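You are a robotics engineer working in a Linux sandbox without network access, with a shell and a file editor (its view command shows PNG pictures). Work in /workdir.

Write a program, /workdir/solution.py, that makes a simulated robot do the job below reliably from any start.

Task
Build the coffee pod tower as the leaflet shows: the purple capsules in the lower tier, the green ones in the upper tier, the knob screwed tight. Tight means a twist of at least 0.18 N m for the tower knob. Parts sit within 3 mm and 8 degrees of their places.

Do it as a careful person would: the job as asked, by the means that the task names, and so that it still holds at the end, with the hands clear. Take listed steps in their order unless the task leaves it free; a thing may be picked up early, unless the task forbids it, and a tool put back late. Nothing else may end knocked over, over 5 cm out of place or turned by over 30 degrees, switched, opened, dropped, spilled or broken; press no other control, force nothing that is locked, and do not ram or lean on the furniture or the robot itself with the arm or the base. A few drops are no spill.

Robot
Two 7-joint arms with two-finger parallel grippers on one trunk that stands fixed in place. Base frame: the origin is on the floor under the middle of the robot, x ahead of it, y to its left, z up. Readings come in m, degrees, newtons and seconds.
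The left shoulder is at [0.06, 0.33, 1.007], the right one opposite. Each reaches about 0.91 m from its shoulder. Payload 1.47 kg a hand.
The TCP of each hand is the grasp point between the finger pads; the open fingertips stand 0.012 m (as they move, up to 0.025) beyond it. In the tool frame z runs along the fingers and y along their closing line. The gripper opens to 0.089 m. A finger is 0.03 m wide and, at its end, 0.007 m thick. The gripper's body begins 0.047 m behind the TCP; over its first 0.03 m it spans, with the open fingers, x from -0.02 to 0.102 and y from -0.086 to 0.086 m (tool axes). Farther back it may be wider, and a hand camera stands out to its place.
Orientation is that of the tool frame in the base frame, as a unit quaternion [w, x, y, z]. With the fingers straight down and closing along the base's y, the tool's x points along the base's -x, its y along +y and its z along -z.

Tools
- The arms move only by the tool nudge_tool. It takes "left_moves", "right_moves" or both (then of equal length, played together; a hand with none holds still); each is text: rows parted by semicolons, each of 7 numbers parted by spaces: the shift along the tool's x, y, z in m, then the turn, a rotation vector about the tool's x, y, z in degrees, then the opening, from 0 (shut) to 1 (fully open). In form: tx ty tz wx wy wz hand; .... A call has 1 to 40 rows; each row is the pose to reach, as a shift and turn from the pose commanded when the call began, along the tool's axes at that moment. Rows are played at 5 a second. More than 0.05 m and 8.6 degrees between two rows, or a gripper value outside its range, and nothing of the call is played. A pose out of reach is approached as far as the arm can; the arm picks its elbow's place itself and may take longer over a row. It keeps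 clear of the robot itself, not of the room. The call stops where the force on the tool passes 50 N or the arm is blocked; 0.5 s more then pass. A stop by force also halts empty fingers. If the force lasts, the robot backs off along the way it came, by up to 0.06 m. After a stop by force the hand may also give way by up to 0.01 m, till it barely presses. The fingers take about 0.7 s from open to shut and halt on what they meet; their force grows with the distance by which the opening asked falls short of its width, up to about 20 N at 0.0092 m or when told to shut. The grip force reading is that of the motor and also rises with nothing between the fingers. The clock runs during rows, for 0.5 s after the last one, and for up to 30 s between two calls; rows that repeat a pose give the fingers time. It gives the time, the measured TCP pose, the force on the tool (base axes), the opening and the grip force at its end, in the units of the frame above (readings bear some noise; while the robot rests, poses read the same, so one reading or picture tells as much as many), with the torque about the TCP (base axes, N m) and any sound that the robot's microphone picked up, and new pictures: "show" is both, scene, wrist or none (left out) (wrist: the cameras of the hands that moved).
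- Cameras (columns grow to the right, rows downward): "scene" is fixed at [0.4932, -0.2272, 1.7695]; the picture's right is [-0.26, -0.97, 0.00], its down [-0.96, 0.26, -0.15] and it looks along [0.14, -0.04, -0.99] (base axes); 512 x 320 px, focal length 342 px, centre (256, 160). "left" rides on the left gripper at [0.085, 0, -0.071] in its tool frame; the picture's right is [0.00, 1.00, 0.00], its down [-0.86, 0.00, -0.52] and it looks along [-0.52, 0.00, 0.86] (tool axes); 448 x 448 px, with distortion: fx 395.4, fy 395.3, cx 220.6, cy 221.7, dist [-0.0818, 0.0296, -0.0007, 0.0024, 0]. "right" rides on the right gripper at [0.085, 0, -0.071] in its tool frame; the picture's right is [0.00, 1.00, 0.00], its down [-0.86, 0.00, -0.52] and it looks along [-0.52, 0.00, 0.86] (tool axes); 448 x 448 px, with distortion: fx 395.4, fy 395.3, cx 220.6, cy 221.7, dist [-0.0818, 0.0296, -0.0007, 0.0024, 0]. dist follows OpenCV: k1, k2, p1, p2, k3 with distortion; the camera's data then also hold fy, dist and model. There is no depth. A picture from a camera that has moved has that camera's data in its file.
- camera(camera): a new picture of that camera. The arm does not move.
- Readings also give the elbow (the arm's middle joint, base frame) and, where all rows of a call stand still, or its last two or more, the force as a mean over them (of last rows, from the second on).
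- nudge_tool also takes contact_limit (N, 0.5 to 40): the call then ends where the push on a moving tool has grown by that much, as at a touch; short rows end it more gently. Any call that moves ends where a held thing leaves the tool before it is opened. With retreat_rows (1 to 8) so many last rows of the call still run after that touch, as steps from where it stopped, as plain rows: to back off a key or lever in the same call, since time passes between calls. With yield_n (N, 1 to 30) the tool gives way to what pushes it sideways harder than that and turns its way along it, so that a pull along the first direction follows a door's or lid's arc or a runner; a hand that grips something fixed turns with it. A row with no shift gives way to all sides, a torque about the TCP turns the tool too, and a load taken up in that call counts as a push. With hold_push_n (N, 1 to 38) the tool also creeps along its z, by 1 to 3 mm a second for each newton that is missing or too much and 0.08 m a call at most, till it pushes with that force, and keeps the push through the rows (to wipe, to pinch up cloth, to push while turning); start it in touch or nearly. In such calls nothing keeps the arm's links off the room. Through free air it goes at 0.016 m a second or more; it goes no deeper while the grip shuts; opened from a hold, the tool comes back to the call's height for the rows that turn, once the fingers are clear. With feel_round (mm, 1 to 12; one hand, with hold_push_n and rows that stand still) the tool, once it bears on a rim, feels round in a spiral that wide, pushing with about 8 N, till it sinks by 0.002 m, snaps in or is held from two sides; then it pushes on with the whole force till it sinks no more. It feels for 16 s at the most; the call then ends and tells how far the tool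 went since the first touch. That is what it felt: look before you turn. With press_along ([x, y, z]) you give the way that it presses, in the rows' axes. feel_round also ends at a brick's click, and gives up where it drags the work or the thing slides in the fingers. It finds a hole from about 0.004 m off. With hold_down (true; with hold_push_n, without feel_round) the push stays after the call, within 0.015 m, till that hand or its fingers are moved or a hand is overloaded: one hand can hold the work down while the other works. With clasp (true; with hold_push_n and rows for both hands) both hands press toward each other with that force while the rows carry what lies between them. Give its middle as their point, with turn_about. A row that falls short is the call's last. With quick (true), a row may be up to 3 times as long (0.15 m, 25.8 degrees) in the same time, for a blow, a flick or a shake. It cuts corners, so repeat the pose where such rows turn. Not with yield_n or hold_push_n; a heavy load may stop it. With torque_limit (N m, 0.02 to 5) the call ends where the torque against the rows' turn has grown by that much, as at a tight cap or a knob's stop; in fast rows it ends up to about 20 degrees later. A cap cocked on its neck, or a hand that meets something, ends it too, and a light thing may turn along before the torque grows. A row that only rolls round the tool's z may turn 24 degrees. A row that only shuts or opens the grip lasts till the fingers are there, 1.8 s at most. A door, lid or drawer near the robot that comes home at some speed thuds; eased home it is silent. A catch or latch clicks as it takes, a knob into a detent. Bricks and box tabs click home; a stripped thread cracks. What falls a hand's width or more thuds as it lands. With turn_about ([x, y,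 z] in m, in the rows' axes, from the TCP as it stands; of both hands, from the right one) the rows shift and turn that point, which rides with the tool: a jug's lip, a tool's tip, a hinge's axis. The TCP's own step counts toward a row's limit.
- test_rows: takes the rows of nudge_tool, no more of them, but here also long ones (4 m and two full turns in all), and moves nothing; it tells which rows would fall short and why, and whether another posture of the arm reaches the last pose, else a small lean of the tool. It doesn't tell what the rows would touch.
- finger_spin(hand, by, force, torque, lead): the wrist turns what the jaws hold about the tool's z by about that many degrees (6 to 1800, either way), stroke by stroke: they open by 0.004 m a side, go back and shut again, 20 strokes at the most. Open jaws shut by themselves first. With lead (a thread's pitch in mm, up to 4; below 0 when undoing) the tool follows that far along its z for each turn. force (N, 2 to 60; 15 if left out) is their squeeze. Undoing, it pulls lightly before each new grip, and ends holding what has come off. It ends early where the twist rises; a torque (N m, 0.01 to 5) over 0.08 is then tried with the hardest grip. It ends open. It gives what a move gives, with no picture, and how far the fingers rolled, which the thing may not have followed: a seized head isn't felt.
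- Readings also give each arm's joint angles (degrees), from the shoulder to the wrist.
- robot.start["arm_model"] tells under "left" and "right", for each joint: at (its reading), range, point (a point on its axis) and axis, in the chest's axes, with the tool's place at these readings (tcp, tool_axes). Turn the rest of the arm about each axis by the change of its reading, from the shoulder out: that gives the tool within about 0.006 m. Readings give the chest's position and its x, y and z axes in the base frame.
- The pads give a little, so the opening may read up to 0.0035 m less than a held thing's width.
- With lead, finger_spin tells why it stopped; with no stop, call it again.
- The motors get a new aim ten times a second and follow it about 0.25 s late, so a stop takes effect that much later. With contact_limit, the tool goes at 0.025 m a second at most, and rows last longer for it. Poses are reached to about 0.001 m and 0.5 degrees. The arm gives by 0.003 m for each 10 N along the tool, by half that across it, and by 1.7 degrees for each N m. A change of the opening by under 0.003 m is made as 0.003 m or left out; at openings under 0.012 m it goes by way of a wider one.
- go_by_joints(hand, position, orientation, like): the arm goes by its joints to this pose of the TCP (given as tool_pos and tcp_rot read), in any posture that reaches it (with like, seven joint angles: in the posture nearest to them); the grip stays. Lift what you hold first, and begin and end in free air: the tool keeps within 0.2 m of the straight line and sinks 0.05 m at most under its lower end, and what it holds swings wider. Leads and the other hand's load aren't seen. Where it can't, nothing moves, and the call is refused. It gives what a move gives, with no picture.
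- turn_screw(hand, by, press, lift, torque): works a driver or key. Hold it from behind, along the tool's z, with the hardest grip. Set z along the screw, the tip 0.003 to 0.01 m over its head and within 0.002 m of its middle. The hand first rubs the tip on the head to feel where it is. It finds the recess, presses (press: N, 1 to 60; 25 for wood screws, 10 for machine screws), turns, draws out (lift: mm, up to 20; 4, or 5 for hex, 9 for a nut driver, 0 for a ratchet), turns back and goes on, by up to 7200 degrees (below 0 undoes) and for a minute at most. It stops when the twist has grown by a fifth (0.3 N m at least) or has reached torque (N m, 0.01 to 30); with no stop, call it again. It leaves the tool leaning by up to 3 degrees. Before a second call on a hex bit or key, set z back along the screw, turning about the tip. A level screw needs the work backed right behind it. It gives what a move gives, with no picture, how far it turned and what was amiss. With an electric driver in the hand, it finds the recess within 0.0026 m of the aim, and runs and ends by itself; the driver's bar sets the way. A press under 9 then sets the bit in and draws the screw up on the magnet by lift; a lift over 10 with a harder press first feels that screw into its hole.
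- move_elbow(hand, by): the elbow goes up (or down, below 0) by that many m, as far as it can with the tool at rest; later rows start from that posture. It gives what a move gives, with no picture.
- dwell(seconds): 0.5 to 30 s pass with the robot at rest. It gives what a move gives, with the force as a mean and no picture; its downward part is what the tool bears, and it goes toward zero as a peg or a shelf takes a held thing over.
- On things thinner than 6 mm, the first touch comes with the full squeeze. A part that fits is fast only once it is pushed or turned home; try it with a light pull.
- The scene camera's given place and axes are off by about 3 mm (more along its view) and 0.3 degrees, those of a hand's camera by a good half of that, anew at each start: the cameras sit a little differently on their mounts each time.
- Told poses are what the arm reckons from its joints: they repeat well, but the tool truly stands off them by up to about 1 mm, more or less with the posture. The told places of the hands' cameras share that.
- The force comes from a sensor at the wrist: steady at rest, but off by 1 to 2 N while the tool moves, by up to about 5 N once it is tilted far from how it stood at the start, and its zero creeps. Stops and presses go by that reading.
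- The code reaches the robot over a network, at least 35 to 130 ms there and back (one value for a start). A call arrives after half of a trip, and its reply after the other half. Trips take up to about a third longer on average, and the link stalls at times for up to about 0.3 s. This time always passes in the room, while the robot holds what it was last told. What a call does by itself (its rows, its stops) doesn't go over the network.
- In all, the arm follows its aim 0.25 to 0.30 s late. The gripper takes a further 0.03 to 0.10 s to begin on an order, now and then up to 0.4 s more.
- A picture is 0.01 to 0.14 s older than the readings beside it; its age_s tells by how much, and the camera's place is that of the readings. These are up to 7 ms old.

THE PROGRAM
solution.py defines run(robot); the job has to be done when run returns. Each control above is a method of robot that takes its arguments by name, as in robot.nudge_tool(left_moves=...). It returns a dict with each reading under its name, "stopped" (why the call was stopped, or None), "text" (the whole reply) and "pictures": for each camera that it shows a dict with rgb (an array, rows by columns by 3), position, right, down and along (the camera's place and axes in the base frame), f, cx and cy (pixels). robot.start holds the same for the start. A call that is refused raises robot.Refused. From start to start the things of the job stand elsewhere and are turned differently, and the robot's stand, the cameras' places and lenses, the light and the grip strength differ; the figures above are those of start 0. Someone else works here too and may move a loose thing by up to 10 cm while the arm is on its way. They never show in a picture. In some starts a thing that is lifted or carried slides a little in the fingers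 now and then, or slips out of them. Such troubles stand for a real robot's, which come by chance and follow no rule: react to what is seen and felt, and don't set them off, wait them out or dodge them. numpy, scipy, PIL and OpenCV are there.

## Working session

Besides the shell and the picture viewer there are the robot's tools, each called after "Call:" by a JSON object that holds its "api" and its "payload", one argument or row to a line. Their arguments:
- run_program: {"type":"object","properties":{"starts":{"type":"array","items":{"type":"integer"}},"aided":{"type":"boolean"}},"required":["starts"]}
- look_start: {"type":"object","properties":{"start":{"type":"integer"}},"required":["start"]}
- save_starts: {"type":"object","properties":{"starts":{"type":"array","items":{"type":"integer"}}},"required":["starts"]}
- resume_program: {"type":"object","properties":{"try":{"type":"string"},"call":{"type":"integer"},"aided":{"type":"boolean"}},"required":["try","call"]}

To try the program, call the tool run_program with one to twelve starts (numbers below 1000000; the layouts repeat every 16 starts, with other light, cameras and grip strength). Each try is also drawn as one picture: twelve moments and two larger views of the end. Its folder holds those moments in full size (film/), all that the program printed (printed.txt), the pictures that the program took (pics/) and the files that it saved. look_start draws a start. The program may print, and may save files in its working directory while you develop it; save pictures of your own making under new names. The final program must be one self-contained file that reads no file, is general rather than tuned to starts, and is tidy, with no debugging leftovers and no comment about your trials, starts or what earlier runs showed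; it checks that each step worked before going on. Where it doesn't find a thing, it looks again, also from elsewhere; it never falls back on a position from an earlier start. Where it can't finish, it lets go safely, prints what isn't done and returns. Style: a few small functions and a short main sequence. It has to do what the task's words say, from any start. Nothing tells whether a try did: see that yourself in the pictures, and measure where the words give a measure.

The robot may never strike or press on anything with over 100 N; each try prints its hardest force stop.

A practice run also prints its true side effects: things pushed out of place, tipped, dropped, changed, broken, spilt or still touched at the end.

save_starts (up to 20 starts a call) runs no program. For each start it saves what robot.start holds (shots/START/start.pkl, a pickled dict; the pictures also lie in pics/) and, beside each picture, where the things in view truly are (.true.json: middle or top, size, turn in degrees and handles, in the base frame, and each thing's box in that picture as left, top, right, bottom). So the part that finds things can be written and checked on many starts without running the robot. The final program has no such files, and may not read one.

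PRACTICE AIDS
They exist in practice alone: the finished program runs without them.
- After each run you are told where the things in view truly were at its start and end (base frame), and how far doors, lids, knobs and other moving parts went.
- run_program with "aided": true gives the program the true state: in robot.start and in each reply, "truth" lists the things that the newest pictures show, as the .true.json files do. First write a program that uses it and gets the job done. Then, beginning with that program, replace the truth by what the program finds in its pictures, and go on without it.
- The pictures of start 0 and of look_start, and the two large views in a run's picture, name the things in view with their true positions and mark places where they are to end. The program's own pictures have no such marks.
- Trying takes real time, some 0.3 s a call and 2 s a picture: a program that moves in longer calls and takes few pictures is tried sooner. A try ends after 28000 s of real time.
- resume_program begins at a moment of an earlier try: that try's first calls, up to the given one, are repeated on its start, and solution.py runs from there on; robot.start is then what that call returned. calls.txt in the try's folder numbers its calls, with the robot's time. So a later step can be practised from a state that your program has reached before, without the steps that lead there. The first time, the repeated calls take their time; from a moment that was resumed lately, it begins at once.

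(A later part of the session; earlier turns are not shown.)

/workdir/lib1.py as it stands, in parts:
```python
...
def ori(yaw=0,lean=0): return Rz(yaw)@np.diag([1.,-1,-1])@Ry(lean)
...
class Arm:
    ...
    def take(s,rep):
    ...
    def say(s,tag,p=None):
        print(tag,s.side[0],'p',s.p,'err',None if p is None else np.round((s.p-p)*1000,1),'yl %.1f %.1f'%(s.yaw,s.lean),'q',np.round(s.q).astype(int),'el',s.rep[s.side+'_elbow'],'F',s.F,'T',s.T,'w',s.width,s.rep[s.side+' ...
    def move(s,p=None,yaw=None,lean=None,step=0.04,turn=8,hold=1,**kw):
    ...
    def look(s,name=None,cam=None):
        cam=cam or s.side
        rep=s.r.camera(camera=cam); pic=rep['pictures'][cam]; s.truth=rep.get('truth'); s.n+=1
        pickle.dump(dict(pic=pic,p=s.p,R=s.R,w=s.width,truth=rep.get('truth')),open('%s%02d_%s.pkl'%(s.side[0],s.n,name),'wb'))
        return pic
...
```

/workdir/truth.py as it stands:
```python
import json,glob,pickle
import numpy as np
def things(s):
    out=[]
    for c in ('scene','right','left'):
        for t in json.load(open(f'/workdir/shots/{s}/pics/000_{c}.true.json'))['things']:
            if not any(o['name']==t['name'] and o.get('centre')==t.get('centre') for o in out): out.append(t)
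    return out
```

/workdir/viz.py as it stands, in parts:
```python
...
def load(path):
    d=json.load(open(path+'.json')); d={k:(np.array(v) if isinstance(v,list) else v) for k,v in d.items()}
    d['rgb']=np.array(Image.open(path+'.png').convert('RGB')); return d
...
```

View /workdir/v/scenes0.png

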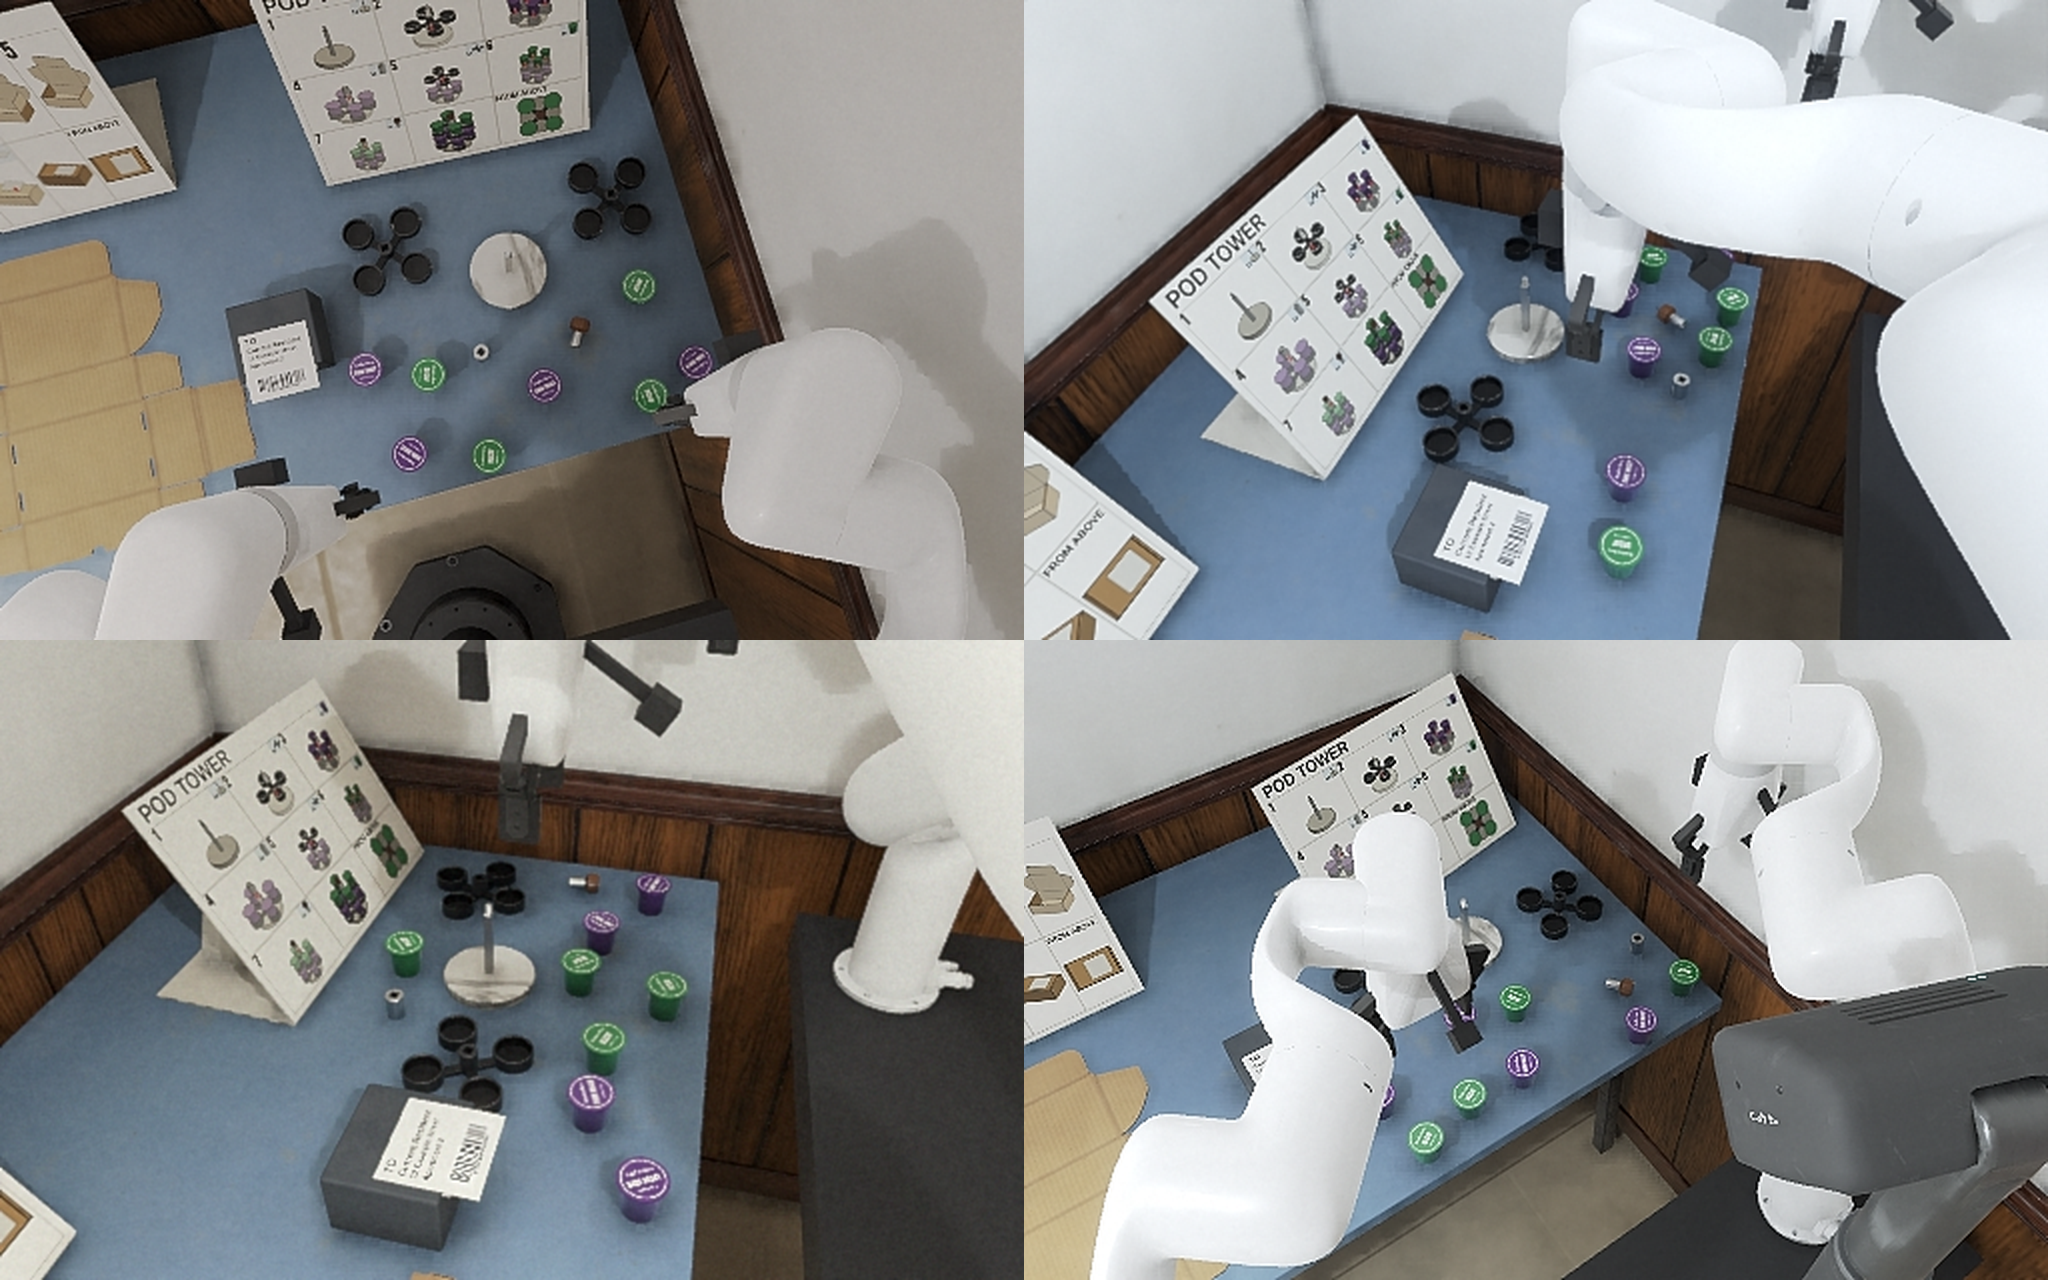

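```bash
cd /workdir && python3 -c "
from truth import *
import numpy as np
for s in range(16):
    T=things(s)
    def g(k): return [t for t in T if k in t['name']]
    f=lambda t:'(%.2f,%.2f)'%tuple(t['centre'][:2])
    print(s,'B',*map(f,g('base')),'T',*map(f,g('tier')),'S',*map(f,g('spacer')),'K',*map(f,g('knob')),'P',*map(f,g('purple')),'G',*map(f,g('green')),'L',*[f(t)+str(t.get('yaw')) for t in g('leaflet')])
print(things(0))
"; ls runs/002_start0 runs/002_start0/pics | head -60
```

```text
0 B (0.72,-0.28) T (0.80,-0.11) (0.79,-0.46) S (0.61,-0.21) K (0.60,-0.36) P (0.49,-0.08) (0.62,-0.04) (0.54,-0.29) (0.51,-0.51) G (0.48,-0.43) (0.46,-0.18) (0.64,-0.46) (0.59,-0.13) L
1 B (0.65,-0.24) T (0.67,-0.06) (0.69,-0.46) S (0.41,-0.20) K (0.44,-0.34) P (0.47,-0.23) (0.53,-0.34) (0.44,-0.03) (0.40,-0.47) G (0.36,-0.38) (0.43,0.07) (0.50,-0.43) (0.38,-0.28) L
2 B (0.55,-0.21) T (0.54,-0.05) (0.62,-0.40) S (0.65,-0.12) K (0.47,-0.45) P (0.39,-0.01) (0.43,-0.31) (0.33,0.08) (0.37,-0.42) G (0.44,-0.22) (0.39,-0.09) (0.66,-0.21) (0.33,-0.20) L
3 B (0.70,-0.19) T (0.71,-0.03) (0.69,-0.37) S (0.54,-0.42) K (0.49,-0.34) P (0.51,0.08) (0.44,-0.12) (0.57,-0.09) (0.40,-0.32) G (0.43,-0.43) (0.42,0.06) (0.54,-0.18) (0.44,-0.03) L
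4 B (0.69,-0.18) T (0.61,0.01) (0.66,-0.36) S (0.45,-0.39) K (0.42,-0.04) P (0.48,0.10) (0.48,-0.30) (0.45,-0.19) (0.51,-0.41) G (0.34,-0.24) (0.37,0.06) (0.36,-0.13) (0.37,-0.39) L
5 B (0.54,-0.20) T (0.59,-0.01) (0.60,-0.38) S (0.32,-0.24) K (0.65,-0.20) P (0.35,0.03) (0.40,-0.38) (0.35,-0.09) (0.32,-0.41) G (0.43,-0.06) (0.37,0.13) (0.37,-0.26) (0.38,-0.18) L
6 B (0.72,-0.19) T (0.79,-0.03) (0.78,-0.34) S (0.79,0.12) K (0.48,-0.10) P (0.56,-0.07) (0.49,-0.26) (0.57,0.07) (0.51,-0.34) G (0.59,-0.41) (0.83,-0.14) (0.59,-0.28) (0.63,-0.05) L
7 B (0.63,-0.29) T (0.62,-0.09) (0.63,-0.44) S (0.53,-0.30) K (0.63,-0.54) P (0.39,-0.16) (0.37,-0.26) (0.34,-0.50) (0.39,-0.41) G (0.46,-0.29) (0.49,-0.13) (0.48,-0.53) (0.38,-0.01) L
8 B (0.61,-0.20) T (0.61,-0.02) (0.65,-0.36) S (0.48,-0.15) K (0.41,-0.18) P (0.42,0.11) (0.32,-0.26) (0.45,-0.05) (0.48,-0.32) G (0.50,-0.42) (0.32,-0.10) (0.40,-0.36) (0.32,-0.36) L
9 B (0.64,-0.18) T (0.68,-0.02) (0.74,-0.37) S (0.41,0.04) K (0.51,-0.12) P (0.43,-0.04) (0.47,-0.34) (0.62,-0.31) (0.79,-0.18) G (0.43,-0.26) (0.52,0.07) (0.59,-0.39) (0.51,-0.19) L
10 B (0.53,-0.21) T (0.68,-0.04) (0.67,-0.43) S (0.38,0.05) K (0.46,-0.32) P (0.55,-0.03) (0.53,-0.34) (0.44,-0.02) (0.40,-0.46) G (0.39,-0.30) (0.41,-0.15) (0.48,-0.44) (0.44,0.06) L
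11 B (0.62,-0.21) T (0.64,-0.04) (0.73,-0.39) S (0.51,-0.36) K (0.44,-0.32) P (0.42,-0.06) (0.78,-0.27) (0.51,-0.04) (0.41,-0.15) G (0.49,-0.16) (0.76,-0.09) (0.61,-0.35) (0.46,0.06) L
12 B (0.57,-0.25) T (0.70,-0.07) (0.70,-0.38) S (0.37,-0.13) K (0.40,-0.45) P (0.53,-0.02) (0.45,-0.15) (0.35,-0.26) (0.54,-0.36) G (0.45,-0.37) (0.74,-0.20) (0.53,-0.47) (0.40,0.06) L
13 B (0.61,-0.15) T (0.65,0.01) (0.68,-0.35) S (0.55,0.04) K (0.47,-0.01) P (0.39,-0.15) (0.49,-0.17) (0.48,-0.09) (0.37,-0.38) G (0.48,-0.29) (0.47,0.08) (0.52,-0.41) (0.72,-0.14) L
14 B (0.65,-0.27) T (0.67,-0.10) (0.64,-0.48) S (0.36,-0.29) K (0.39,-0.07) P (0.44,0.03) (0.46,-0.37) (0.53,-0.28) (0.44,-0.28) G (0.39,-0.46) (0.50,-0.09) (0.48,-0.49) (0.47,-0.20) L
15 B (0.69,-0.18) T (0.68,0.02) (0.74,-0.33) S (0.57,-0.06) K (0.52,-0.14) P (0.49,-0.01) (0.40,-0.24) (0.41,-0.17) (0.45,-0.09) G (0.43,-0.39) (0.47,0.06) (0.61,-0.35) (0.54,-0.22) L
[{'name': 'pod tower base', 'centre': [0.72, -0.282, 0.799], 'size': [0.116, 0.116, 0.117], 'yaw': -94.0, 'tilt': 0, 'foot_top_z': [0.74, 0.857], 'box': [235, 116, 273, 154]}, {'name': 'pod tier', 'centre': [0.796, -0.11, 0.755], 'size': [0.121, 0.121, 0.03], 'yaw': 0.0, 'tilt': 0, 'foot_top_z': [0.74, 0.77], 'box': [171, 103, 216, 148]}, {'name': 'purple coffee capsule', 'centre': [0.491, -0.078, 0.762], 'size': [0.05, 0.05, 0.045], 'yaw': 42.0, 'tilt': 0, 'foot_top_z': [0.74, 0.785], 'box': [196, 218, 214, 236]}, {'name': 'purple coffee capsule', 'centre': [0.623, -0.043, 0.762], 'size': [0.05, 0.05, 0.045], 'yaw': -92.0, 'tilt': 0, 'foot_top_z': [0.74, 0.785], 'box': [174, 176, 192, 194]}, {'name': 'purple coffee capsule', 'centre': [0.535, -0.287, 0.762], 'size': [0.05, 0.05, 0.045], 'yaw': -79.0, 'tilt': 0, 'foot_top_z': [0.74, 0.785], 'box': [263, 184, 281, 202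]}, {'name': 'purple coffee capsule', 'centre': [0.512, -0.507, 0.762], 'size': [0.05, 0.05, 0.045], 'yaw': 110.0, 'tilt': 0, 'foot_top_z': [0.74, 0.785], 'box': [338, 173, 357, 190]}, {'name': 'pod tier', 'centre': [0.79, -0.462, 0.755], 'size': [0.121, 0.121, 0.03], 'yaw': -99.0, 'tilt': 0, 'foot_top_z': [0.74, 0.77], 'box': [284, 78, 326, 120]}, {'name': 'green coffee capsule', 'centre': [0.482, -0.431, 0.762], 'size': [0.05, 0.05, 0.045], 'yaw': -173.0, 'tilt': 0, 'foot_top_z': [0.74, 0.785], 'box': [317, 189, 334, 207]}, {'name': 'green coffee capsule', 'centre': [0.46, -0.185, 0.762], 'size': [0.05, 0.05, 0.045], 'yaw': -18.0, 'tilt': 0, 'foot_top_z': [0.74, 0.785], 'box': [236, 219, 253, 237]}, {'name': 'green coffee capsule', 'centre': [0.641, -0.459, 0.762], 'size': [0.05, 0.05, 0.045], 'yaw': 140.0, 'tilt': 0, 'foot_top_z': [0.74, 0.785], 'box': [311, 135, 328, 152]}, {'name': 'green coffee capsule', 'centre': [0.593, -0.129, 0.762], 'size': [0.05, 0.05, 0.045], 'yaw': 164.0, 'tilt': 0, 'foot_top_z': [0.74, 0.785], 'box': [205, 179, 223, 196]}, {'name': 'spacer sleeve', 'centre': [0.607, -0.211, 0.756], 'size': [0.022, 0.022, 0.032], 'yaw': -52.0, 'tilt': 0, 'foot_top_z': [0.74, 0.772], 'box': [237, 172, 245, 181]}, {'name': 'tower knob', 'centre': [0.6, -0.358, 0.755], 'size': [0.03, 0.03, 0.043], 'yaw': 150.0, 'tilt': 90, 'foot_top_z': [0.74, 0.77], 'box': [285, 158, 295, 174]}, {'name': 'label', 'centre': [0.66, 0.065, 0.815], 'size': [0.095, 0.095, 0.0], 'yaw': -90.0, 'tilt': 0, 'foot_top_z': [0.814, 0.816], 'box': [119, 161, 160, 202]}, {'name': 'label feeder', 'centre': [0.696, 0.065, 0.777], 'size': [0.12, 0.118, 0.075], 'yaw': -90.0, 'tilt': 0, 'foot_top_z': [0.74, 0.815], 'box': [112, 144, 168, 193]}, {'name': 'mailer right inner wall', 'centre': [0.603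, 0.182, 0.741], 'handles': [[0.603, 0.156, 0.741]], 'moves': 'turns', 'axis': [-1.0, 0.0, 0.0], 'pivot': [0.603, 0.216, 0.741], 'now': 0.0, 'shut_open': [90.0, 0.0], 'box': [98, 189, 128, 236]}]
runs/002_start0:
base_a.pkl
base_b.pkl
base_c.pkl
calls.txt
cap_b.pkl
film
film.png
knob_a.pkl
knob_b.pkl
pics
printed.txt
solution.py
sp_a.pkl
tier_a.pkl
tier_b.pkl

runs/002_start0/pics:
000_left.json
000_left.png
000_right.json
000_right.png
000_scene.json
000_scene.png
005_right.json
005_right.png
007_right.json
007_right.png
009_right.json
009_right.png
011_right.json
011_right.png
013_right.json
013_right.png
017_right.json
017_right.png
019_right.json
019_right.png
021_right.json
021_right.png
025_right.json
025_right.png
027_right.json
027_right.png
031_right.json
031_right.png
034_right.json
034_right.png
038_right.json
038_right.png
041_right.json
041_right.png
```

```bash
cd /workdir && python3 -c "
import pickle,numpy as np
for s in range(16):
    d=pickle.load(open(f'shots/{s}/start.pkl','rb'))
    print(s,d['left_tool_pos'],d['right_tool_pos'],np.round(d['left_joint angles']).astype(int),np.round(d['right_joint angles']).astype(int))
print([j['range'] for j in d['arm_model']['right']['joints']] if 'joints' in d['arm_model']['right'] else d['arm_model']['right'])
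print(d['pictures']['right'].keys())
"
cat > e9.py <<'EOF'
def quat(R): q=Rot.from_matrix(R).as_quat(); return [q[3],*q[:3]]
def run(robot):
    L=Arm(robot,'left'); A=Arm(robot,'right')
    L.move([0.42,0.33,1.08]); A.take(L.rep)
    A.move([0.45,-0.25,1.08])
    r=A.take(robot.go_by_joints(hand='right',position=[0.42,-0.25,1.1],orientation=quat(ori(0,20)),like=[12,-25,0,90,0,90,0])); A.say('joints')
    for p,yaw,lean in [((0.38,-0.29,1.1),-60,40),((0.58,-0.29,1.1),-30,45),((0.62,-0.2,1.1),10,45),((0.58,-0.02,1.1),30,40),((0.38,-0.02,1.1),30,31),((0.38,-0.2,1.1),0,31)]:
        A.move(p,yaw,lean); A.look('survey')
    T=[t for t in A.truth if 'base' in t['name']]
    if not T:
        A.move((0.55,-0.2,1.1),0,31); A.look('x'); T=[t for t in A.truth if 'base' in t['name']]
    B=T[0]['centre'][:2]; az=np.degrees(np.arctan2(B[1]+0.33,B[0]-0.06))
    A.move([*B,1.0],az-90,0)
    for z,yaw,lean in [(0.92,-90,0),(0.94,0,5),(0.92,90,0),(0.92,60,25)]:
        A.move([*B,z],az+yaw,lean); A.look('base')
EOF
cat lib1.py e9.py > solution.py
```

```text
0 [0.4624, -0.0111, 1.0723] [0.4645, -0.4447, 1.053] [  31   10   10   88   -2   83 -138] [-65 -16  43 115  11  78 154]
1 [0.4929, -0.0109, 1.0487] [0.3368, -0.3597, 1.1432] [  23   15   18   85   -5   80 -139] [-64 -47  31 118  23 104 144]
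2 [0.4615, -0.0248, 1.0985] [0.328, -0.3802, 1.143] [  32   13   11   80   -2   88 -137] [-61 -45  27 119  20 102 143]
3 [0.3898, 0.0381, 1.082] [0.374, -0.381, 1.119] [  33   -8    8  106    1   81 -139] [-65 -41  35 118  22  96 145]
4 [0.5978, 0.0873, 1.0381] [0.4033, -0.3141, 1.0472] [   2   26   31   74  -13   83 -148] [-50 -37  39 128  22  83 160]
5 [0.4629, 0.0005, 1.0688] [0.3748, -0.3801, 1.0749] [  31    8    9   90   -1   82 -140] [-58 -40  34 127  21  88 148]
6 [0.4572, 0.0697, 1.1253] [0.3638, -0.2858, 1.0948] [  28    1    5   90    0   89 -147] [-54 -48  38 124  27  97 157]
7 [0.391, -0.0257, 1.0789] [0.4359, -0.4698, 1.0331] [  43    1    4   97    0   82 -133] [-81 -26  50 121  20  77 142]
8 [0.39, -0.0382, 1.073] [0.2737, -0.3736, 1.109] [  43    3    5   96    0   81 -132] [-61 -58  23 131  20 104 137]
9 [0.4626, -0.0252, 1.0614] [0.3597, -0.3569, 1.0529] [  32   12   11   87   -2   81 -137] [-80 -61  43 131  38  99 132]
10 [0.318, -0.0391, 1.1434] [0.3126, -0.4507, 1.0458] [  50   -4    5   92    0   92 -125] [-57 -44  22 138  15  84 138]
11 [0.4625, 0.0053, 1.0826] [0.2805, -0.3685, 1.0852] [  28    8   12   88   -2   84 -140] [-59 -59  25 135  21 100 139]
12 [0.3892, -0.0461, 1.0697] [0.2853, -0.365, 1.0661] [  49    4    0   95    0   80 -131] [-57 -59  26 138  22  97 140]
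13 [0.463, -0.001, 1.0727] [0.3501, -0.3797, 1.1419] [  29    9   11   89   -2   82 -139] [-58 -41  28 117  18 100 148]
14 [0.3857, -0.0694, 1.1033] [0.3916, -0.5072, 1.1215] [  47    8    4   85   -1   87 -129] [-68 -23  30 110  11  90 141]
15 [0.3889, 0.0473, 1.0975] [0.4022, -0.3458, 1.0366] [  34   -9    6  105    1   84 -140] [-53 -36  39 130  22  81 156]
{'at': [-53.2, -36.41, 38.56, 129.87, 22.01, 80.77, 155.76], 'range': [[-175.0, 175.0], [-116.0, 118.0], [-175.0, 175.0], [-3.0, 181.0], [-175.0, 175.0], [-95.0, 178.0], [-175.0, 175.0]], 'point': [[0.06, -0.33, 0.0], [0.06, -0.33, 0.0], [-0.0442, -0.1907, 0.2358], [0.0018, -0.1976, 0.2602], [0.3325, -0.3145, 0.2764], [0.3325, -0.3145, 0.2764], [0.4019, -0.3457, 0.1795]], 'axis': [[0.0, 0.0, 1.0], [0.8007, 0.599, 0.0], [-0.3556, 0.4753, 0.8048], [0.3257, 0.8701, -0.37], [0.9004, -0.4048, -0.1596], [0.4101, 0.912, 0.0], [0.0008, -0.0004, -1.0]], 'slides': [False, False, False, False, False, False, False], 'tcp': [0.4021, -0.3457, 0.0297], 'tool_axes': [[-1.0, -0.0005, -0.0008], [-0.0005, 1.0, -0.0004], [0.0008, -0.0004, -1.0]]}
dict_keys(['position', 'right', 'down', 'along', 'f', 'cx', 'cy', 'fy', 'dist', 'model', 'age_s', 'rgb'])
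```

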